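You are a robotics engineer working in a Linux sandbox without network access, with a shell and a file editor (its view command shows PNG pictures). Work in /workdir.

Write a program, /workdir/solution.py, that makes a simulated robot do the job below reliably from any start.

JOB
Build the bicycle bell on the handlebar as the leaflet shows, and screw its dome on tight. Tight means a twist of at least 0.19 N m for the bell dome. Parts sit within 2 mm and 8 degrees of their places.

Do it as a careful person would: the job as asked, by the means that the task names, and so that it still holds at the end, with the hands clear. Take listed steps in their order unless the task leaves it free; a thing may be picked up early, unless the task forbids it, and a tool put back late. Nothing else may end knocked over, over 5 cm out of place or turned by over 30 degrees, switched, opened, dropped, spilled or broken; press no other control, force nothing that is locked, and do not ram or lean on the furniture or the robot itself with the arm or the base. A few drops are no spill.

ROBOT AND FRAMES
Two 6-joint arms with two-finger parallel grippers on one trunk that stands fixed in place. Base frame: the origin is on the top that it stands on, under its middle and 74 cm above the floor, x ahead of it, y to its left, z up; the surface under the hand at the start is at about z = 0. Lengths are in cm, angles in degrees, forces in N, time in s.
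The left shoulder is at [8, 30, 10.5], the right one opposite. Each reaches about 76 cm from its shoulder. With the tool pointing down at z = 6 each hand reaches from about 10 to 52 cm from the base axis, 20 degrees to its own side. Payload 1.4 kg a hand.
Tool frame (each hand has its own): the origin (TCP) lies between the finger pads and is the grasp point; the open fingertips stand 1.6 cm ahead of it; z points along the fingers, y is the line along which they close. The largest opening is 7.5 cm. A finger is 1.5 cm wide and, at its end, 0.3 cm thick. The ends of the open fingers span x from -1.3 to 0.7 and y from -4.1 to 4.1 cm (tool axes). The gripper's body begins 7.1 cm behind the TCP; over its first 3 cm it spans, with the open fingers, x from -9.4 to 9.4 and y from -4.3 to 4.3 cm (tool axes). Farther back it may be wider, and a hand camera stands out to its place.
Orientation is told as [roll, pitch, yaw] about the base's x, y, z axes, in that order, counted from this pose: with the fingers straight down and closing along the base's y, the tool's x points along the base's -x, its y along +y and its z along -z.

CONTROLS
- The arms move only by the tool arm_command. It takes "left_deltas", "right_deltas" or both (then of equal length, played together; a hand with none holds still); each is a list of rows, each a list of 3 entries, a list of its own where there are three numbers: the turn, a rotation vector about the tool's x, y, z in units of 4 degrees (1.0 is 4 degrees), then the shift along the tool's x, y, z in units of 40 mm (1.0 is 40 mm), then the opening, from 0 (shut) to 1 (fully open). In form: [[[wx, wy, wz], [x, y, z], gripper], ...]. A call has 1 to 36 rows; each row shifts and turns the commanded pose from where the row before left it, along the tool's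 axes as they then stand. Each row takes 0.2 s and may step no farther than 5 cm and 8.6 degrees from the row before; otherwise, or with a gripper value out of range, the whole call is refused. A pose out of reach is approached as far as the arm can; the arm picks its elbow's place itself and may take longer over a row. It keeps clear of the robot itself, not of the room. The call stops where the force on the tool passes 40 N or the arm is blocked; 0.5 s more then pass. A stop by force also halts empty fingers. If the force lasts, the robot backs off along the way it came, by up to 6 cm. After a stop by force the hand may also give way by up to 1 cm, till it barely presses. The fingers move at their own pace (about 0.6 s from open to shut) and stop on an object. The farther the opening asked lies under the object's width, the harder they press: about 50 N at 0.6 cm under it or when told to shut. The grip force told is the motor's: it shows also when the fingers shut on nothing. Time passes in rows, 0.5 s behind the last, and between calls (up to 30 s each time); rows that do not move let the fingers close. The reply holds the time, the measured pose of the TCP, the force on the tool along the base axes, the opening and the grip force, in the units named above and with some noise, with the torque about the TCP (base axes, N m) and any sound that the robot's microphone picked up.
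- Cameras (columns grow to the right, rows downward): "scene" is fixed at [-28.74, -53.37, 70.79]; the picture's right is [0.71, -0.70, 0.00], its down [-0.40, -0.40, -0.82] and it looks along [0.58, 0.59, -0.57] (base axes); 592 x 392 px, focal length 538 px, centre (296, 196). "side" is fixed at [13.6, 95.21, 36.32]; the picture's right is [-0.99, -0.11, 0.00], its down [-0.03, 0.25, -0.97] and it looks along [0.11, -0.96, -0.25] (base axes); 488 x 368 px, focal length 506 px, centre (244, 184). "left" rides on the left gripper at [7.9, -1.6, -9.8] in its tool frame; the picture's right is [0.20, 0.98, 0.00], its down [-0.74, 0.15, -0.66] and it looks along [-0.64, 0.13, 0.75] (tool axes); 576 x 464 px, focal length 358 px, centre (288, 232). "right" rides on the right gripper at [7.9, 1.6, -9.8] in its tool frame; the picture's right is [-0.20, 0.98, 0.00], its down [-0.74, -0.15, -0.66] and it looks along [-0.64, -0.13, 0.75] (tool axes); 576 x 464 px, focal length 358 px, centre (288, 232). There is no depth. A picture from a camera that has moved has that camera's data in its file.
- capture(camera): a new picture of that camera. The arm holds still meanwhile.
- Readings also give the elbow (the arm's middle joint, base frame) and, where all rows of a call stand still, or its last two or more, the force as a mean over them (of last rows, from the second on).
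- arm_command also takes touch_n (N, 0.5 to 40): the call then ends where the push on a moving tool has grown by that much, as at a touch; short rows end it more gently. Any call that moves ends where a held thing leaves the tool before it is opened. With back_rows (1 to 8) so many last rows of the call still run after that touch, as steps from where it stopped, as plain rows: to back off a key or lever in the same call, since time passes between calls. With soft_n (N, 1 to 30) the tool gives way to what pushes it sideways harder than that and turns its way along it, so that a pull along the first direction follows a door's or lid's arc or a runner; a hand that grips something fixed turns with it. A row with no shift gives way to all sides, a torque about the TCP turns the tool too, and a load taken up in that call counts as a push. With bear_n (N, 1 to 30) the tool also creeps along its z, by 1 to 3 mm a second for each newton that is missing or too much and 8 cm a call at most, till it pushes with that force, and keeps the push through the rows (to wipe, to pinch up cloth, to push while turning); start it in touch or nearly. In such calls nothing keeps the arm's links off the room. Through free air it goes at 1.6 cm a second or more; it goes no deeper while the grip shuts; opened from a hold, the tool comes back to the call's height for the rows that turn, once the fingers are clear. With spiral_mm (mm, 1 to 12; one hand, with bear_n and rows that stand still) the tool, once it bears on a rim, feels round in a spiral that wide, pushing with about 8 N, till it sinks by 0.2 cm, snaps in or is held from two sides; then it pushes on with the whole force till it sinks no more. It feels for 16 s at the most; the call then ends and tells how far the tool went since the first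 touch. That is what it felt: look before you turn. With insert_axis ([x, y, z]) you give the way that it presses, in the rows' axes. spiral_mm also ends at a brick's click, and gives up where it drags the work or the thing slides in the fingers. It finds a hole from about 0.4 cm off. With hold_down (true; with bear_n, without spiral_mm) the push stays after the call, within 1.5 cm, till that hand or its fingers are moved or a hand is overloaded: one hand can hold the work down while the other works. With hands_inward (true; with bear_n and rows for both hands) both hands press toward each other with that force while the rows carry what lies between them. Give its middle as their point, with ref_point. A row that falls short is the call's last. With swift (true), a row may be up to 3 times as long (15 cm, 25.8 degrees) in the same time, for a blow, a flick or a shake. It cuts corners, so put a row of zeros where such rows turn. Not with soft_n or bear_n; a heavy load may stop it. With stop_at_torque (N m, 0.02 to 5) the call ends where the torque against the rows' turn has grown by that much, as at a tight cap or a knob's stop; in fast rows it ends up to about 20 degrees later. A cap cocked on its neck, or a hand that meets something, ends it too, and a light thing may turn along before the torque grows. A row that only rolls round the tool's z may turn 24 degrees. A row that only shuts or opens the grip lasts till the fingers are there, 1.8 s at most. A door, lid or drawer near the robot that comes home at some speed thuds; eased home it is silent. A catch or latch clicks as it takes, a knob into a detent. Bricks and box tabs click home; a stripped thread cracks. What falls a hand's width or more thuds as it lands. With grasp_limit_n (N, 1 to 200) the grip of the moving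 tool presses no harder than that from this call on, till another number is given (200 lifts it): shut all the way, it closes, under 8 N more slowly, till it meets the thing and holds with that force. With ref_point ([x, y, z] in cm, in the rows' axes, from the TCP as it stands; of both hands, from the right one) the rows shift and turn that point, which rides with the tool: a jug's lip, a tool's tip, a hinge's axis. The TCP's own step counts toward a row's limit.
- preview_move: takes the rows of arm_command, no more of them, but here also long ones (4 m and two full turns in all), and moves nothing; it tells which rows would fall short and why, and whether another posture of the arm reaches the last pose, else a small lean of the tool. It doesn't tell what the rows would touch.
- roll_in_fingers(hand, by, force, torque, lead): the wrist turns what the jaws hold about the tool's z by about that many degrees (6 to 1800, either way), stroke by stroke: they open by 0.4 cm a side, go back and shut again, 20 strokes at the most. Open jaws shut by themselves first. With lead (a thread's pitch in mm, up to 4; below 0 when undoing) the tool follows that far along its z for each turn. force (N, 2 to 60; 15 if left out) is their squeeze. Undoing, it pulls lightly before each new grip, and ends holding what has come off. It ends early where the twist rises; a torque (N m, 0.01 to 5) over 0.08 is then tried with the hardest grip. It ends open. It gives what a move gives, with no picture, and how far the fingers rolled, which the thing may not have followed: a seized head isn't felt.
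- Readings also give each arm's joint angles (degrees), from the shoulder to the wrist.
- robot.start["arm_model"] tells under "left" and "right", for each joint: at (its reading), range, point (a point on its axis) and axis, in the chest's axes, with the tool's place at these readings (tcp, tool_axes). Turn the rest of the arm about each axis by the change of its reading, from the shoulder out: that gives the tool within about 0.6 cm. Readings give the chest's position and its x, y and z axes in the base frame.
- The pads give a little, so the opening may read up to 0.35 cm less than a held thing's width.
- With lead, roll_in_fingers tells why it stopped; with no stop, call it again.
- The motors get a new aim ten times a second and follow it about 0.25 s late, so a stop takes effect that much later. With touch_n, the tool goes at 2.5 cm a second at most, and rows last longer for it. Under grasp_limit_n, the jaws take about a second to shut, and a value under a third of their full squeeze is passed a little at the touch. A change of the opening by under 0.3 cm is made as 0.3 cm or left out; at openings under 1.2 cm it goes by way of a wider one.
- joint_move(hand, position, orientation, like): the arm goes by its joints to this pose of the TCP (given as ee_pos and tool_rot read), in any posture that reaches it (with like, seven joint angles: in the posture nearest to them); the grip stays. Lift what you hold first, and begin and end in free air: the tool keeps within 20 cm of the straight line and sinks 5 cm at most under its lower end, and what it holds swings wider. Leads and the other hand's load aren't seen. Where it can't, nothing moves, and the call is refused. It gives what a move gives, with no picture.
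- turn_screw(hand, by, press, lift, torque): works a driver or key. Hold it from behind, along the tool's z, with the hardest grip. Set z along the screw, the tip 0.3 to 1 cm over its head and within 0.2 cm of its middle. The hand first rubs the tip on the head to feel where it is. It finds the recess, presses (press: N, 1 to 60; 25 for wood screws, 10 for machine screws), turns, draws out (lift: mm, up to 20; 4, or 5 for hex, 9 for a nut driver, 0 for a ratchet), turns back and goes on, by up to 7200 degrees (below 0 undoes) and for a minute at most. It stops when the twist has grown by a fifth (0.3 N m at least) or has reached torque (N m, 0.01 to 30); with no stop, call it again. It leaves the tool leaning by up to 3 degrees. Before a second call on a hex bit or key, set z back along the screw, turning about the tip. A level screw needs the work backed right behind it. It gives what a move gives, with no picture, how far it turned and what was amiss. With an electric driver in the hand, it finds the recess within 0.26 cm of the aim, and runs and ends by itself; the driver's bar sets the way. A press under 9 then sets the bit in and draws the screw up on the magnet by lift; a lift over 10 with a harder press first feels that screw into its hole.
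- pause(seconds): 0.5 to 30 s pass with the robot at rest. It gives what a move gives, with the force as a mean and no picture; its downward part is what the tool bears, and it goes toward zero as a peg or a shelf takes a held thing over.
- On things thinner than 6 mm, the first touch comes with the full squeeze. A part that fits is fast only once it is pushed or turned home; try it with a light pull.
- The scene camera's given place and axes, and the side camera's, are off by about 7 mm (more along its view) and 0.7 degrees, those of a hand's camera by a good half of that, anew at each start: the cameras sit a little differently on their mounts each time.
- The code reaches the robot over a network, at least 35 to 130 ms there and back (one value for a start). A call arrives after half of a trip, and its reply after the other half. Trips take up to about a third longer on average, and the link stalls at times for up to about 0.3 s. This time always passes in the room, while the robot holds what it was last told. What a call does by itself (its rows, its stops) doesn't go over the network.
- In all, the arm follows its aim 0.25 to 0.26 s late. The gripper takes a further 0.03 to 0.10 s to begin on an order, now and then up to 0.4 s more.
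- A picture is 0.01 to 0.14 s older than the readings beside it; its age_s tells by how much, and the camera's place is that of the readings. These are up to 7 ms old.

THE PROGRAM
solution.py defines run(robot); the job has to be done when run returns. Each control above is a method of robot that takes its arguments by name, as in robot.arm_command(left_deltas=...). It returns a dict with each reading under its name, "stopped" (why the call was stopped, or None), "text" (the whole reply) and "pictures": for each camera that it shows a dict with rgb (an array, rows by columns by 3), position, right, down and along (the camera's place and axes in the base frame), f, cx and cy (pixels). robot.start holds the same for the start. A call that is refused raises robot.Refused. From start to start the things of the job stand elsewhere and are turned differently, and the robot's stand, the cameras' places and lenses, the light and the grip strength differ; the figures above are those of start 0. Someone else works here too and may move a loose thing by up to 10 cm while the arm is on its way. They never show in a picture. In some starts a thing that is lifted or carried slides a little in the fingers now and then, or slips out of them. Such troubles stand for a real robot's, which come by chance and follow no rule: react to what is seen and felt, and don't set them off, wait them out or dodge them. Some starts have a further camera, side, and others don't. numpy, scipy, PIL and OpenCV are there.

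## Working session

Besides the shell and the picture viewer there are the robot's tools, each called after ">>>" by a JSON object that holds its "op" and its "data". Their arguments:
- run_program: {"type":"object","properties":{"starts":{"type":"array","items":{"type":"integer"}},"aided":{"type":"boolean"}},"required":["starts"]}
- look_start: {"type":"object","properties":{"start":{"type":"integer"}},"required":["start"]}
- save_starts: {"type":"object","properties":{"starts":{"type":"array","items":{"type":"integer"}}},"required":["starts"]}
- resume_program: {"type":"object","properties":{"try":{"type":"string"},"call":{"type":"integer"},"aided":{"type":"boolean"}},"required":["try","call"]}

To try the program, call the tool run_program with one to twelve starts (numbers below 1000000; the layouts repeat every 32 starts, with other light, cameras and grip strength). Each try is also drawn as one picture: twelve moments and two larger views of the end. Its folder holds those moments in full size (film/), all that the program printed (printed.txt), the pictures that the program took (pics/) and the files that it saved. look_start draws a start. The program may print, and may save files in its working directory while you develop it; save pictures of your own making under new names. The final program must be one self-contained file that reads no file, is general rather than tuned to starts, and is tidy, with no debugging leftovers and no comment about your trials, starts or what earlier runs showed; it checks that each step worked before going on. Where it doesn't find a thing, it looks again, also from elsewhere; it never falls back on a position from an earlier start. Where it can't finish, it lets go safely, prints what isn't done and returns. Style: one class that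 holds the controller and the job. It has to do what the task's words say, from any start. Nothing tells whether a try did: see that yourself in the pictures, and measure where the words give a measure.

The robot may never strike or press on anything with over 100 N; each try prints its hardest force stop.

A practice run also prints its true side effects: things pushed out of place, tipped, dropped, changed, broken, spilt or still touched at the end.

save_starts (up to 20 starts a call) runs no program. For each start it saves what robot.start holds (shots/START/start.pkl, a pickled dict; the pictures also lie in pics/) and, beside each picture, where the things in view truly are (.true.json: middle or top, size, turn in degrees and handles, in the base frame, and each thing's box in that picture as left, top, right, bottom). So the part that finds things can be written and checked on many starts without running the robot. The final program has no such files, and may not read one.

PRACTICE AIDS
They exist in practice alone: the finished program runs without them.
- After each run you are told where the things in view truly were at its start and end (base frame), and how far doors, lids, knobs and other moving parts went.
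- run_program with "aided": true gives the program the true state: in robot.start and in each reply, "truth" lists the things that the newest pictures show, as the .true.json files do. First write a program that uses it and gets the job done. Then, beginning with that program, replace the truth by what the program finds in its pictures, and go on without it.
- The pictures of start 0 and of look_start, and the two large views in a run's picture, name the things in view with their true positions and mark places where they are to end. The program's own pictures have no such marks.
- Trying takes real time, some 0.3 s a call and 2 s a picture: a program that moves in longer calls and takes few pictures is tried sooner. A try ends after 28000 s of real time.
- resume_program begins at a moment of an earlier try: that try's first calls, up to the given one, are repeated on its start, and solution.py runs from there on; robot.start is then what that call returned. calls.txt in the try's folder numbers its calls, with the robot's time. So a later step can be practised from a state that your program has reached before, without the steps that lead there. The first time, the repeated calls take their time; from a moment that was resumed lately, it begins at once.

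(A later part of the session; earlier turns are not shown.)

>>> {"op": "run_program", "data": {"starts": [110,118,123,129,134,140], "aided": true}}

```text
start 110: the program ran to its end; ended at 1386 s after 602 calls; force stops 0; side effects: none; picture: runs/036_start110/film.png
truly, at the start (base frame, cm): thumb lever middle [40.5, 7.8, 0.7], turned -150.0 degrees; gear middle [31.8, 22.4, 2.0], turned -120.0 degrees; bridge middle [23.1, 18.7, 2.2], turned -120.0 degrees; striker middle [25.7, 0.4, 0.7], turned 23.0 degrees; bell dome middle [22.3, -14.5, 1.3], turned -40.0 degrees; bell parts board middle [27.3, 20.4, 1.1], turned -120.0 degrees; bell leaflet middle [61.8, 8.5, 13.3], turned -88.0 degrees
truly, at the end (base frame, cm): thumb lever middle [28.1, -6.8, 7.9], turned -89.0 degrees; gear middle [30.5, -4.6, 7.6], turned 56.0 degrees; bridge middle [29.5, -5.5, 8.3], turned 43.0 degrees; striker middle [1.2, 5.9, 0.7], turned 158.0 degrees; bell dome middle [22.3, -14.5, 1.3], turned -40.0 degrees; bell parts board middle [27.3, 20.4, 1.1], turned -120.0 degrees; blue plug middle [20.2, 75.0, 0.8], turned 0.0 degrees
 223.2 #155 TROUBLE test drop
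 421.9 #299 TROUBLE the fingers missed the striker
 476.2 #341 TROUBLE the striker has turned too far in the fingers
   [342 arm_command] STOP stopped in row 8 (right hand): the held thing left the tool; the commanded pose is now the measured one []
 480.4 #342 TROUBLE the striker has slipped out of the fingers
   [393 arm_command] STOP stopped in row 6 (right hand): the held thing left the tool; the commanded pose is now the measured one []
 659.4 #393 TROUBLE the striker has slipped out of the fingers
 814.9 #437 TROUBLE there is no way to take hold of the striker
 849.4 #446 TROUBLE there is no way to take hold of the striker
 900.7 #461 TROUBLE there is no way to take hold of the striker
Stopped: the striker is nowhere to be seen. Not done: lever, gear, bridge, striker, dome.

start 118: the program ran to its end; ended at 1003 s after 653 calls; force stops 0; side effects: none; picture: runs/036_start118/film.png
truly, at the start (base frame, cm): thumb lever middle [20.6, 8.4, 0.7], turned 173.0 degrees; gear middle [34.3, 22.5, 2.0], turned -82.0 degrees; bridge middle [29.6, 14.3, 2.2], turned -82.0 degrees; striker middle [42.9, 10.5, 0.7], turned -40.0 degrees; bell dome middle [27.8, -26.3, 1.3], turned -31.0 degrees; bell parts board middle [31.9, 18.1, 1.1], turned -82.0 degrees; bell leaflet middle [59.2, 12.5, 13.3], turned -96.0 degrees
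truly, at the end (base frame, cm): bell dome middle [30.5, -6.0, 9.1], turned -43.0 degrees; bell parts board middle [31.9, 18.1, 1.1], turned -82.0 degrees; bell leaflet middle [59.2, 12.5, 13.3], turned -96.0 degrees; blue plug middle [20.2, 75.0, 0.8], turned 0.0 degrees
   [108 arm_command] STOP stopped in row 7 (left hand): the held thing left the tool; the commanded pose is now the measured one []
 185.8 #108 TROUBLE the gear has slipped out of the fingers
 473.0 #343 TROUBLE test drop
   [384 arm_command] STOP stopped in row 6 (right hand): the held thing left the tool; the commanded pose is now the measured one []
 531.3 #384 TROUBLE the dome has slipped out of the fingers
 691.6 #470 TROUBLE the dome has turned too far in the fingers

start 123: the program ran to its end; ended at 1071 s after 586 calls; force stops 0; side effects: none; picture: runs/036_start123/film.png
truly, at the start (base frame, cm): thumb lever middle [17.1, -10.4, 0.7], turned 62.0 degrees; gear middle [18.9, 16.0, 2.0], turned -74.0 degrees; bridge middle [15.4, 7.2, 2.2], turned -74.0 degrees; striker middle [24.8, -12.8, 0.7], turned 109.0 degrees; bell dome middle [40.1, -24.8, 1.3], turned 9.0 degrees; bell leaflet middle [56.6, 11.6, 13.3], turned -84.0 degrees; bell parts board middle [17.1, 11.4, 1.1], turned -74.0 degrees
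truly, at the end (base frame, cm): thumb lever middle [28.1, -11.7, 7.9], turned -91.0 degrees; gear middle [30.5, -9.7, 7.6], turned 16.0 degrees; bridge middle [29.5, -10.5, 8.3], turned 43.0 degrees; striker middle [30.5, -11.0, 8.4], turned 90.0 degrees; bell dome middle [30.5, -11.0, 9.1], turned -99.0 degrees; bell parts board middle [17.1, 11.3, 1.1], turned -74.0 degrees; bell leaflet middle [56.6, 11.6, 13.3], turned -84.0 degrees
 114.4 #48 TROUBLE test drop
 396.4 #235 TROUBLE the striker is no longer where it was
 558.1 #310 TROUBLE test drop
 679.0 #366 TROUBLE the striker is no longer where it was

start 129: the program ran to its end; ended at 1163 s after 718 calls; force stops 0; side effects: none; picture: runs/036_start129/film.png
truly, at the start (base frame, cm): thumb lever middle [12.5, 21.0, 0.7], turned 4.0 degrees; gear middle [35.7, 23.8, 2.0], turned -108.0 degrees; bridge middle [27.8, 18.5, 2.2], turned -108.0 degrees; striker middle [32.0, 32.9, 0.7], turned -36.0 degrees; bell dome middle [23.1, -29.6, 1.3], turned -157.0 degrees; bell parts board middle [31.6, 20.9, 1.1], turned -108.0 degrees; bell leaflet middle [54.9, 12.2, 13.3], turned -86.0 degrees
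truly, at the end (base frame, cm): thumb lever middle [23.1, -1.8, 7.9], turned -89.0 degrees; gear middle [25.5, 0.3, 7.6], turned -13.0 degrees; bridge middle [24.5, -0.5, 8.3], turned -137.0 degrees; striker middle [25.6, -1.0, 8.4], turned -92.0 degrees; bell dome middle [25.5, -1.0, 9.1], turned 23.0 degrees; bell parts board middle [31.6, 21.0, 1.1], turned -108.0 degrees; bell leaflet middle [54.9, 12.2, 13.3], turned -86.0 degrees
 125.8 #78 TROUBLE a finger has come down on something by the lever
 228.6 #165 TROUBLE test drop
 366.1 #267 TROUBLE test drop
 401.9 #277 TROUBLE the bridge is no longer where it was
 440.1 #289 TROUBLE the bridge is no longer where it was
 470.5 #300 TROUBLE the bridge is no longer where it was
 520.8 #328 TROUBLE the bridge is no longer where it was
 548.0 #338 TROUBLE the bridge is no longer where it was
 579.0 #347 TROUBLE the bridge is no longer where it was
 612.7 #360 TROUBLE the bridge is no longer where it was

start 134: the program ran to its end; ended at 666 s after 327 calls; force stops 0; side effects: none; picture: runs/036_start134/film.png
truly, at the start (base frame, cm): thumb lever middle [18.5, 6.8, 0.7], turned 120.0 degrees; gear middle [35.7, 15.1, 2.0], turned -96.0 degrees; bridge middle [29.1, 8.2, 2.2], turned -96.0 degrees; striker middle [23.7, -9.0, 0.7], turned 121.0 degrees; bell dome middle [49.5, -27.6, 1.3], turned -26.0 degrees; bell parts board middle [32.3, 11.4, 1.1], turned -96.0 degrees; bell leaflet middle [53.7, 10.8, 13.3], turned -81.0 degrees
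truly, at the end (base frame, cm): thumb lever middle [28.1, -16.8, 7.9], turned -89.0 degrees; gear middle [30.5, -14.7, 7.6], turned -74.0 degrees; bridge middle [29.6, -15.6, 8.3], turned -138.0 degrees; striker middle [33.1, -12.9, 1.3], turned 83.0 degrees; bell dome middle [49.5, -27.6, 1.3], turned -26.0 degrees; bell parts board middle [32.3, 11.4, 1.1], turned -96.0 degrees; bell leaflet middle [53.7, 10.8, 13.3], turned -81.0 degrees
 357.0 #251 TROUBLE test drop
Stopped: the striker is nowhere to be seen. Not done: lever, gear, bridge, striker, dome.

start 140: the program ran to its end; ended at 1295 s after 652 calls; force stops 0; side effects: none; picture: runs/036_start140/film.png
truly, at the start (base frame, cm): thumb lever middle [41.6, 0.5, 0.7], turned 22.0 degrees; gear middle [21.8, 18.1, 2.0], turned -109.0 degrees; bridge middle [13.9, 12.9, 2.2], turned -109.0 degrees; striker middle [41.0, 25.2, 0.7], turned -160.0 degrees; bell dome middle [20.1, -22.1, 1.3], turned 126.0 degrees; bell leaflet middle [62.1, 14.8, 13.3], turned -88.0 degrees; bell parts board middle [17.7, 15.3, 1.1], turned -109.0 degrees
truly, at the end (base frame, cm): thumb lever middle [28.1, -6.7, 7.9], turned -92.0 degrees; gear middle [30.5, -4.7, 7.6], turned -125.0 degrees; bridge middle [29.5, -5.5, 8.3], turned -138.0 degrees; striker middle [30.4, -6.0, 8.4], turned 90.0 degrees; bell dome middle [30.5, -6.0, 9.1], turned -69.0 degrees; bell parts board middle [17.7, 15.3, 1.1], turned -109.0 degrees; bell leaflet middle [62.1, 14.8, 13.3], turned -88.0 degrees; white plug middle [11.2, 75.1, 0.6], turned 0.0 degrees
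 313.6 #178 TROUBLE test drop
 470.1 #274 TROUBLE test drop
 554.0 #293 TROUBLE there is no way to take hold of the striker
 625.8 #313 TROUBLE there is no way to take hold of the striker
 694.6 #331 TROUBLE there is no way to take hold of the striker
 765.8 #348 TROUBLE there is no way to take hold of the striker
 806.4 #359 TROUBLE the striker is no longer where it was
1002.1 #492 TROUBLE a finger has come down on something by the dome
```

```bash
cd /workdir; ls dev | head -100; wc -l dev/p*.py
```

```text
L.sh
__pycache__
a1.pkl
a1.py
a2.py
a3.py
bak029
bak032
bak033
bak034
base.pkl
base.py
base2.pkl
big0.pkl
big1.pkl
build.py
cal
calls.py
crops.py
data.py
e40.py
e41.py
e42.py
e_dome.py
e_dome2.py
e_drop.py
e_meet.py
e_res.py
e_survey.py
e_touch.py
ed.py
ed35.py
ed36.py
ed37.py
f1.py
f2.py
f3.py
fitshapes.py
full.py
g1.py
g2.py
g3.py
g4.py
geo.py
h1.py
h2.py
kin.py
l1.py
l2.py
l3.py
lib.py
logged.py
m1.py
m_base.py
m_base2.py
m_dome.py
m_fing.py
m_fing2.py
m_parts.py
m_scene.py
m_scene2.py
matches.pkl
mont.py
mounts.pkl
o.txt
o0.txt
o1.txt
p1_geometry.py
p2_shapes.py
p3_vision.py
p4_arm.py
p5_job.py
par.sh
py
res.sh
scene.pkl
scene2.pkl
seats.sh
sfm.py
shape.py
shw.py
t1.py
t10.py
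t11.py
t12.py
t13.py
t2.py
t3.py
t4.py
t5.py
t5b.py
t6.py
t7.py
t8.py
t9.py
truth.py
v1.py
v2.py
v3.py
v4.py
  139 dev/p1_geometry.py
  122 dev/p2_shapes.py
  232 dev/p3_vision.py
  181 dev/p4_arm.py
 1163 dev/p5_job.py
 1837 total
```

```bash
cd /workdir/dev; sed -n 1,420p p5_job.py
```

```text
# ------------------------------------------------------------------------------------------------ job

import sys; sys.path.insert(0, '/workdir/dev'); np.set_printoptions(linewidth=200, suppress=True, precision=2)  # dbg
HOVER = 3.5  # how high over a grasp or a seat the hand stops to look
PARKING = (17, -15, 14)  # the stance of an idle hand
OPEN_HAND, IDLE_ARM = finger_shape(WIDEST), shape(disc(9, 0, 40, 'plain', step=9))
APART = 6  # how far from the meeting a hand begins and ends a hand-over
ADRIFT = [.5, .5, 1, .5, .5, .5]  # how far a calibrated hand may still be turned and shifted
STEP = .22  # the length of a step when feeling downward
PULL = np.array([1, 1, 1, .25, .25, 0])  # how far the command is led aside meanwhile, at the most
TIGHT = .19  # N m; the twist is read with the wrist's friction in it, so it is taken to twice that


class Trouble(Exception):
    """A step didn't come off, and may be tried again."""


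class Failure(Exception):
    """The job can't be finished."""


class BellBuilder:
    """Moves the two arms, keeps track of where things are, and builds the bell."""

    def __init__(self, robot):
        self.robot = robot
        self.reading = robot.start
        self.arms = {hand: arm_model(robot.start, hand) for hand in HANDS}
        self.active = HANDS[0]
        self.places = {}
        self.last_known = dict.fromkeys(PARTS, np.eye(4))
        self.checked = set()
        self.sightings = []
        self.tried = []
        self.fixtures = shape(
            prism(oblong(150, 150), -5, 0, 'plain', step=50), disc(6.5, 0, 12, 'plain'), disc(3.5, 12, 90, 'plain'),
            *[disc(4.3, 0, 35, 'plain', arm.foot[:2]) for arm in self.arms.values()])
        self.table = None

    def say(self, *a): getattr(self.robot, 'say', print)(f'{self.reading["time_s"]:6.1f} #{getattr(self.robot, "n", 0)}', *[np.round(x, 2) if isinstance(x, (float, np.floating, np.ndarray)) else x for x in a])  # dbg
    # -- moving

    def joints(self, hand):
        return np.array(self.reading[hand + '_joint angles'])[JOINTS]

    def width(self, hand):
        return self.reading[hand + '_gripper_width']

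    def holds(self, hand):
        """Tells whether something keeps the fingers from closing as far as they are told."""
        return self.width(hand) > self.arms[hand].opening + .2

    def correction(self, hand, q):
        """From where the tool is read to where it truly is, at these joint readings."""
        arm = self.arms[hand]
        return arm.drift @ forward(arm, q + arm.offsets)[0] @ inv(forward(arm, q)[0])

    def tool(self, hand):
        return self.correction(hand, self.joints(hand)) @ read_tool(self.reading, hand)

    def rows(self, hand, path):
        arm = self.arms[hand]
        aims = inv(self.correction(hand, inverse(arm, path)[0] - arm.offsets)) @ path
        steps = twist(inv(np.concatenate([[read_tool(self.reading, hand)], aims[:-1]])) @ aims) / 4
        return [[step[:3].tolist(), step[3:].tolist(), arm.opening / WIDEST] for step in steps]

    def command(self, hand, rows, **options):
        self.active = hand
        try:
            self.reading = self.robot.arm_command(**{hand + '_deltas': rows}, **options)
        except self.robot.Refused as refusal:
            raise Trouble(f'a move was refused: {refusal}')
        return self.reading['stopped']

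    def stay(self, hand, count=1, **options):
        return self.command(hand, [[[0, 0, 0], [0, 0, 0], self.arms[hand].opening / WIDEST]] * count, **options)

    def follow(self, hand, path, **options):
        """Moves through these poses. A stop is a trouble, unless an option asks for it: then True is returned."""
        self.arms[hand].parked = False
        while len(path):
            path = np.r_[between(self.tool(hand), path[0], 4.), path[1:]]
            stopped, path = self.command(hand, self.rows(hand, path[:36]), **options), path[36:]
            if self.arms[hand].held and not self.holds(hand):
                raise Trouble(f'the {self.arms[hand].held.name} has slipped out of the fingers')
            if stopped and options:
                return True
            if stopped or not options and norm(self.reading[hand + '_force']) > 15:
                raise Trouble(stopped or f'the {hand} hand has run into something')

    def move(self, hand, goal, step=1.):
        self.follow(hand, between(self.tool(hand), goal, step))

    def draw_back(self, hand):
        tool = self.tool(hand)
        self.follow(hand, through([tool, drawn(tool, RISE), drawn(tool, HOVER)], .8))

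    def settle(self, hand, goal, within=.05, tries=4):
        """Moves to a pose in free air, and makes up for what the soft joints leave."""
        for _ in range(tries):
            self.move(hand, goal, .6)
            miss = gap(goal, self.tool(hand))
            if norm(miss[3:5]) < within and abs(miss[5]) < 3 * within and norm(miss[:3]) < 1:
                break
            if norm(self.reading[hand + '_force']) > 6:
                raise Trouble(f'the {hand} hand is caught on something')

    def lower(self, hand, goal, past=0.):
        """Comes down onto a pose, or so far past it, in small steps; the joints stick if they have to reverse.

        Where the hand bears on something first, it eases off. Returns how high over the pose it got to.
        """
        pull, lag = np.zeros(6), 0
        while lag < 2:
            here = self.tool(hand)
            miss = gap(goal, here)
            if miss[5] > past - .05:
                self.say('lower free', miss)  # dbg
                return -miss[5]
            step = np.clip(pull + miss / 2, -PULL, PULL) - pull
            pull, step[5] = pull + step, max(.6 * (miss[5] - past) - .04, -STEP)
            self.move(hand, nudged(here, step))
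            sunk = (here - self.tool(hand))[2, 3]
            lag -= step[5] + sunk
            if sunk < .06 and self.reading[hand + '_force'][2] > 3.5:
                break
        here = self.tool(hand)
        self.say('lower bears', gap(goal, here), lag, self.reading[hand + '_force'][2])  # dbg
        self.move(hand, shifted(here, Z * np.clip(lag - .1, 0, .7)))
        return (here - goal)[2, 3]

    def grip(self, hand, opening, **options):
        self.arms[hand].opening = min(opening, WIDEST)
        self.stay(hand, **options)

    def placed(self, *but):
        return [(SHAPES[name], T) for name, T in self.places.items() if name not in but]

    def obstacles(self, hand, *but):
        """What a hand has to keep clear of; the other one will be parked, unless it holds a part."""
        other = partner(hand)
        beside = (whole_hand(self.tool(other), self.width(other)) if self.arms[other].held else
                  [(IDLE_ARM, pose(shift=carry(self.stance(other, *PARKING), Z * TIP)))])
        return [(self.fixtures, np.eye(4)), *beside, *self.placed(*but)]

    def room(self, hand, tools, opening, *but, enough=3.):
        return hand_room(tools, opening, self.obstacles(hand, *but), enough)

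    def can_hold(self, hand, place):
        """Tells whether the hand can bring its part to this place, as it holds it now."""
        arm = self.arms[hand]
        tool = place @ inv(arm.held.T)
        return inverse(arm, tool)[1] > 1 and self.room(hand, tool, arm.held.width + .15, enough=1) > -.25

    def raised(self, hand, T, height):
        """T lifted to this height, if lower, and leaning outward as far as the arm needs for that."""
        arm = self.arms[hand]
        outward = unit((T[:3, 3] - arm.foot) * [1, 1, 0])
        leans = np.outer(np.arange(0, 44, 4), np.cross(outward, Z))
        poses = nudged(T, np.c_[leans, np.tile(Z * max(height - T[2, 3], 0), (len(leans), 1))])
        q, spare = inverse(arm, poses)
        best = np.minimum(spare, 2).argmax()
        return (poses[best], q[best]) if spare[best] > -1 else (T, inverse(arm, T)[0])

    def route(self, hand, here, goal, back, height):
        """A way that keeps to this height, and leaves and nears low poses so far along the fingers."""
        start, end = (backed(T, back * (T[2, 3] < 9)) for T in (here, goal))
        (a, q_a), (b, q_b) = self.raised(hand, start, height), self.raised(hand, end, height)
        way = forward(self.arms[hand], np.linspace(q_a, q_b, 41))[0]
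        size = np.abs(twist(inv(way[:-1]) @ way[1:]))
        count = int(40 * max(norm(size[:, :3], axis=1).max() / 7, norm(size[:, 3:], axis=1).max() / 3.5)) + 1
        way = forward(self.arms[hand], np.linspace(q_a, q_b, count + 1)[1:])[0]
        return np.concatenate([through([here, start, a], 1.5), way, through([b, end, goal], 1.5)])

    def travel(self, hand, goal):
        """Goes to a pose in free air by the lowest way that keeps clear."""
        arm, routes = self.arms[hand], []
        arm.drift = np.eye(4)
        here = self.tool(hand)
        for back, height in product((0, 5), (0, 6, 9, 13, 16, 20)):
            path = self.route(hand, here, goal, back, height)
            probes = through([here, *path], 1.)
            room = self.room(hand, probes, max(arm.opening, self.width(hand)))
            if arm.held:
                load = carry(probes @ arm.held.T, SHAPES[arm.held.name].points[::15])
                room = np.minimum(room, clearance(load, self.obstacles(hand)))
            from_end = np.minimum(*(norm(probes[:, :3, 3] - T[:3, 3], axis=1) * .3 + end
                                    for T, end in ((here, room[0]), (goal, room[-1]))))
            routes.append((np.minimum(room - np.minimum(from_end - .2, 2), 0).min(), -len(routes), path))
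            if routes[-1][0] == 0:
                break
        if max(r[0] for r in routes) < -.5: self.say('tight route', np.array([r[0] for r in routes]), room.min())  # dbg
        self.follow(hand, max(routes)[2])

    def stance(self, hand, radius, bearing, height, lean=0, roll=0):
        """A tool pose told from the arm's foot; bearing and roll count toward the robot's middle."""
        foot = self.arms[hand].foot
        inward = -np.sign(foot[1])
        return (pose(Z * bearing * inward, foot) @ pose(-Y * lean, [radius, 0, height])
                @ pose(Z * roll * inward) @ DOWN)

    def park(self, hand):
        if not self.arms[hand].parked:
            self.travel(hand, self.stance(hand, *PARKING))
            self.arms[hand].parked = True

    def go(self, hand, goal):
        """Travels with one hand, the other being out of the way."""
        self.park(partner(hand))
        self.travel(hand, goal)

    # -- looking

    def look(self, hand):
        pic = picture(self.robot.capture(camera=hand)['pictures'][hand])
        pic.hand, pic.q, pic.read = hand, self.joints(hand), read_tool(self.reading, hand)
        pic.fingers = finger_shape(self.width(hand))
        return self.repose(pic)

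    def repose(self, pic):
        """Brings the place of a picture's camera up to date with the calibration."""
        pic.tool = self.correction(pic.hand, pic.q) @ pic.read
        pic.T, pic.screens = pic.tool @ self.arms[pic.hand].mount, [(pic.fingers, pic.tool)]
        return pic

    def sight(self, name, pic):
        """Looks for the bell or the board in a picture, and keeps what it shows for the calibration."""
        for blob in blobs(pic, name)[:1]:
            found = search(name, pic, blob, UPRIGHT, 0, [3, 3, 10, 3, 3, 2])
            if found.match > LOOKS[name].match and found.share > .3:
                doubt = 9 * inv(found.sureness + .01 * np.eye(6)) + np.diag(np.square([.3, .3, .3, .12, .12, .12]))
                self.sightings.append(NS(name=name, hand=pic.hand, q=pic.q, merit=found.match * found.share,
                                         T=inv(self.correction(pic.hand, pic.q)) @ found.T,
                                         weight=np.linalg.cholesky(inv(doubt)).T))

    def calibrate(self):
        """Finds the joints' zero errors under which the bell and the board show level, and the bell at one place."""
        def misses(unknown):
            self.arms['left'].offsets, self.arms['right'].offsets = unknown[:6], unknown[6:12]
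            self.places['bell'] = pose(Z * unknown[12], [*unknown[13:], TABLE_TO_FLOOR])
            out = [unknown[:12]]
            for seen in self.sightings:
                T = self.correction(seen.hand, seen.q) @ seen.T
                if seen.name == 'board':
                    self.places['board'] = pose(Z * heading(T[:3, 0]), T[:3, 3] * [1, 1, 0])
                miss = seen.weight @ gap(self.places[seen.name], T)
                out.append(miss / (1 + miss @ miss / 16) ** .4)
            return np.concatenate(out)

        self.sightings.sort(key=lambda seen: seen.merit)
        bell = [seen.T for seen in self.sightings if seen.name == 'bell'][-1]
        guess = np.r_[np.zeros(12), heading(bell[:3, 0]), bell[:2, 3]]
        misses(least_squares(misses, guess, xtol=1e-3, ftol=1e-3).x)

    def stand(self, name, spot):
        """The height of the part's stand on the board if it is at this spot, else 0."""
        if name not in STANDS or 'board' not in self.places:
            return 0
        return STANDS[name][2] * (norm(np.abs(carry(inv(self.places['board']), spot)[:2]) - STANDS[name][:2]) < 1.5)

    def floor(self, name, spot):
        """The height of what a part at this spot would lie on."""
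        heights = np.arange(0, 2.2, .05)
        column = (spot * [1, 1, 0] + np.outer(heights, Z))[:, None]
        return heights[clearance(column, self.placed('leaflet', *PARTS)) < .02].max(initial=self.stand(name, spot))

    def grounded(self, name, T, way=Z):
        """T set straight if it is near a way that the part may lie, and moved along this way till it rests."""
        for rest in LOOKS[name].rests:
            up = T[:3, :3] @ lying(name, rest)[2, :3]
            if angle(up, Z) < 5:
                T = nudged(T, np.r_[np.degrees(np.cross(up, Z)), 0, 0, 0])
        points, way, stand = carry(T, SHAPES[name].points[::3]), way / way[2], self.stand(name, T[:3, 3])
        if stand and T[2, 2] > .99:
            return shifted(T, way * (stand - points[:, 2].min()))
        rises, ground = np.arange(-1.2, 1, .02), [(self.fixtures, np.eye(4)), *self.placed(name, 'leaflet')]
        free = clearance(points + np.outer(rises, way)[:, None], ground, .1) > -.08
        return shifted(T, way * min(rises[1:][free[1:] & ~free[:-1]] + .07, key=abs, default=0))

    def spot(self, name, pic, rests=None, least=0.):
        """Looks for a loose part anywhere in a picture; returns its merit if that is over the least."""
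        others, finds = self.placed(name, 'board'), []
        for blob in blobs(pic, name)[:6]:
            if not hidden([(self.fixtures, np.eye(4)), *others], pic.T[:3, 3], blob.spot[None] + Z * .3, .25)[0]:
                finds += [search(name, pic, blob, rest, self.floor(name, blob.spot), [4, 4, 15, 2, 2, .4], others)
                          for rest in rests or LOOKS[name].rests]
                best = max(finds, key=merit)
                self.say('   rests', name, np.array([merit(f) for f in finds]), least)  # dbg
                if merit(best) > max(LOOKS[name].match, least):
                    self.places[name] = self.grounded(name, best.T, best.T[:3, 3] - pic.T[:3, 3])
                    self.say('spotted', name, best.match, best.share, twist(best.T))  # dbg
                    return merit(best)

    def spot_astray(self, name, pic):
        """Looks for a part that lies anyhow on the bell's base."""
        middle, look = self.places['bell'][:3, 3] + Z * .7, LOOKS[name]
        patch = NS(pixel=project(pic, middle), scale=3 / look.span * pic.f / norm(middle - pic.T[:3, 3]))
        best = max((search(name, pic, patch, rest, TABLE_TO_FLOOR + rise, [15, 15, 15, 2, 2, .4], self.placed(name))
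                    for rest in look.rests for rise in (0, .8)), key=merit)
        self.say('astray', name, best.match, best.share, twist(inv(self.places['bell']) @ best.T))  # dbg
        self.robot.show(pic, [(name, best.T), ('bell', self.places['bell'])], 'astray')  # dbg
        if merit(best) > look.match:
            self.places[name] = self.grounded(name, best.T, best.T[:3, 3] - pic.T[:3, 3])
            return True

    def in_view(self, hand, tool):
        """How well the hand's camera would show each point of the table from this pose."""
        lens = self.arms[hand].lens
        lens.T = tool @ self.arms[hand].mount
        shown = framed(lens, project(lens, self.table), 30)
        shown[shown] = ~hidden([(OPEN_HAND, tool), *self.placed(*PARTS, 'board')], lens.T[:3, 3], self.table[shown], .8)
        return shown * np.minimum(26 / norm(self.table - lens.T[:3, 3], axis=1), 1) ** 3

    def near(self, place, distance):
        """How near each point of the table is to a place, from 1 down to 0."""
        return np.exp(-norm((self.table - place[:3, 3])[:, :2], axis=1) / distance)

    def repeats(self, tools):
        """How often a hand has been sent to each of these poses to look for a part or to take it."""
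        misses = (np.abs(tools - T) for T in self.tried)
        return sum((norm(miss[..., :3, 3], axis=-1) < 1) & (miss[..., :3, :3] < .3).all((-1, -2)) for miss in misses)

    def find(self, names, doubt):
        """Looks about until these parts are spotted, first where the doubt about the table is greatest."""
        views = []
        for hand in HANDS * any(name not in self.places for name in names):
            tools = np.array([self.stance(hand, radius, bearing, height, lean, roll)
                              for (radius, height, lean), bearing, roll in product(
                                  ((19, 13, 0), (27, 12, 0), (35, 10, 0), (43, 11, 20), (50, 12, 35)),
                                  range(-45, 91, 15), (-80, 0, 80))])
            tools = tools[(inverse(self.arms[hand], tools)[1] > 3) & (self.room(hand, tools, WIDEST) > 2)]
            views += [NS(hand=hand, tool=tool, shows=self.in_view(hand, tool) / (1 + self.repeats(tool)))
                      for tool in tools]
        for _ in range(30):
            if all(name in self.places for name in names):
                break
            views.sort(key=lambda view: view.shows @ doubt * (.6 if self.arms[view.hand].parked else 1))
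            view = views.pop()
            self.tried.append(view.tool)
            self.arms[view.hand].opening = WIDEST
            self.go(view.hand, view.tool)
            pic, doubt = self.look(view.hand), doubt * (1 - .85 * view.shows)
            for name in names:
                if name not in self.places:
                    self.spot(name, pic)

    def survey(self):
        """Measures the cameras' and the joints' errors, and finds what the same pictures show."""
        pics, outlooks = [], []
        for hand, arm in self.arms.items():
            self.go(hand, self.stance(hand, 25, 0, 24, 55))
            outlooks.append(self.look(hand))
            arm.mount, match = camera_on_tool(outlooks[-1])
            for radius, bearing, roll in ((24, 30, 0), (26, 60, 0), (30, 55, -70), (30, 35, 70), (28, 40, 110)):
                self.go(hand, self.stance(hand, radius, bearing, 15, 0, roll))
                pics.append(self.look(hand))
                for name in ('bell', 'board'):
                    self.sight(name, pics[-1])
        if not any(seen.name == 'bell' for seen in self.sightings):
            raise Trouble('the base of the bell is not to be seen')
        self.calibrate()
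        bell, (across, along) = self.places['bell'], BENCH
        self.places['leaflet'] = find_leaflet(
            [picture(self.robot.start['pictures']['scene']), *map(self.repose, outlooks + pics)], bell)
        walls = ((across + 50, -49), (across + 50, 49), (0, along + 55), (0, -along - 55))
        self.fixtures = shape(self.fixtures,
                              *[prism(oblong(50, 50, at=at), -10, 90, 'plain', T=bell, step=50) for at in walls])
        self.table = carry(bell, np.mgrid[-across:across:3, -along:along:3, -6:-5].reshape(3, -1).T)
        unseen = np.prod([1 - .85 * self.in_view(pic.hand, pic.tool) for pic in pics], 0) * self.near(bell, 25)
        self.find(['board'], unseen * self.near(bell @ pose(shift=Y * 25), 10))
        for name in PARTS:
            best = 0
            for pic in pics:
                if best < 1.25 * LOOKS[name].match:
                    best = self.spot(name, pic, least=best) or best
        self.find(PARTS, unseen)
        return True

    # -- planning

    def efforts(self, hand, name, poses, slacks):
        """How awkward each grasp is on a part in each of these poses and like yaws; the more so if it was tried.

        The joints' limits, the tilt, the room beside the fingers and the camera's line of sight count.
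        """
        part, arm = PARTS[name], self.arms[hand]
        tools = (poses[:, None] @ pose(np.outer(part.alike, Z)))[:, :, None] @ part.grasps.tools
        tilt, effort = angle(tools[..., :3, 2], -Z), np.full(tools.shape[:3], np.inf)
        sight = np.linspace(arm.mount[:3, 3], Z * (HOVER + TIP), 16)[:-2]
        for width in set(part.grasps.widths):
            k = (tilt < 45) & (part.grasps.widths == width) & (norm(tools[..., :3, 3] - arm.foot, axis=-1) < 60)
            if k.any():
                hovers = shifted(tools[k], Z * HOVER), drawn(tools[k], HOVER)
                spare = inverse(arm, np.array([tools[k], *hovers]))[1].min(0)
                k[k], spare = spare > 2, spare[spare > 2]
                way, itself = np.array([tools[k], drawn(tools[k], RISE)]), [(SHAPES[name], np.eye(4))]
                room = np.min([hand_room(inv(poses)[np.nonzero(k)[0]] @ way, width + SLACK, itself, 1.2),
                               *[self.room(hand, way, width + slack, name, enough=1.2) for slack in slacks]], (0, 1))
                seen = clearance(carry(drawn(tools[k], HOVER), sight), self.placed(name), 1)
                effort[k] = (2 / spare + (tilt[k] / 35) ** 2 + np.exp(np.minimum(-room / .1, 20))
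                             + 2 * ramp(seen, .3, -.3))
        repeats = self.repeats(tools)
        return effort * (1 + repeats) + repeats ** 2 / 2

    def rate(self, name, poses, *slacks):
        """The same for both hands and the best of the like yaws, and the part's poses in that yaw."""
        poses = np.array(poses)
        effort = np.array([self.efforts(hand, name, poses, slacks) for hand in HANDS])
        return effort.min(2), poses[:, None] @ pose(np.multiply.outer(np.take(PARTS[name].alike, effort.argmin(2)), Z))

    def free_spots(self, name):
        """Free spots on the table: two that both hands reach, and one for each."""
        spots = np.mgrid[10:44:1.5, -40:40:1.5, 0:1].reshape(3, -1).T
        columns = spots[:, None] + np.outer((.5, 2, 5), Z)
        free = np.minimum(clearance(columns, self.placed(name), 12), norm(spots, axis=1) - 8)
        strain = [np.maximum(np.abs(norm(spots - arm.foot, axis=1) - 32) - 7, 0) for arm in self.arms.values()]
        chosen = []
        for needed in ((1, 1), (1, 1), (1, 0), (0, 1)):
```

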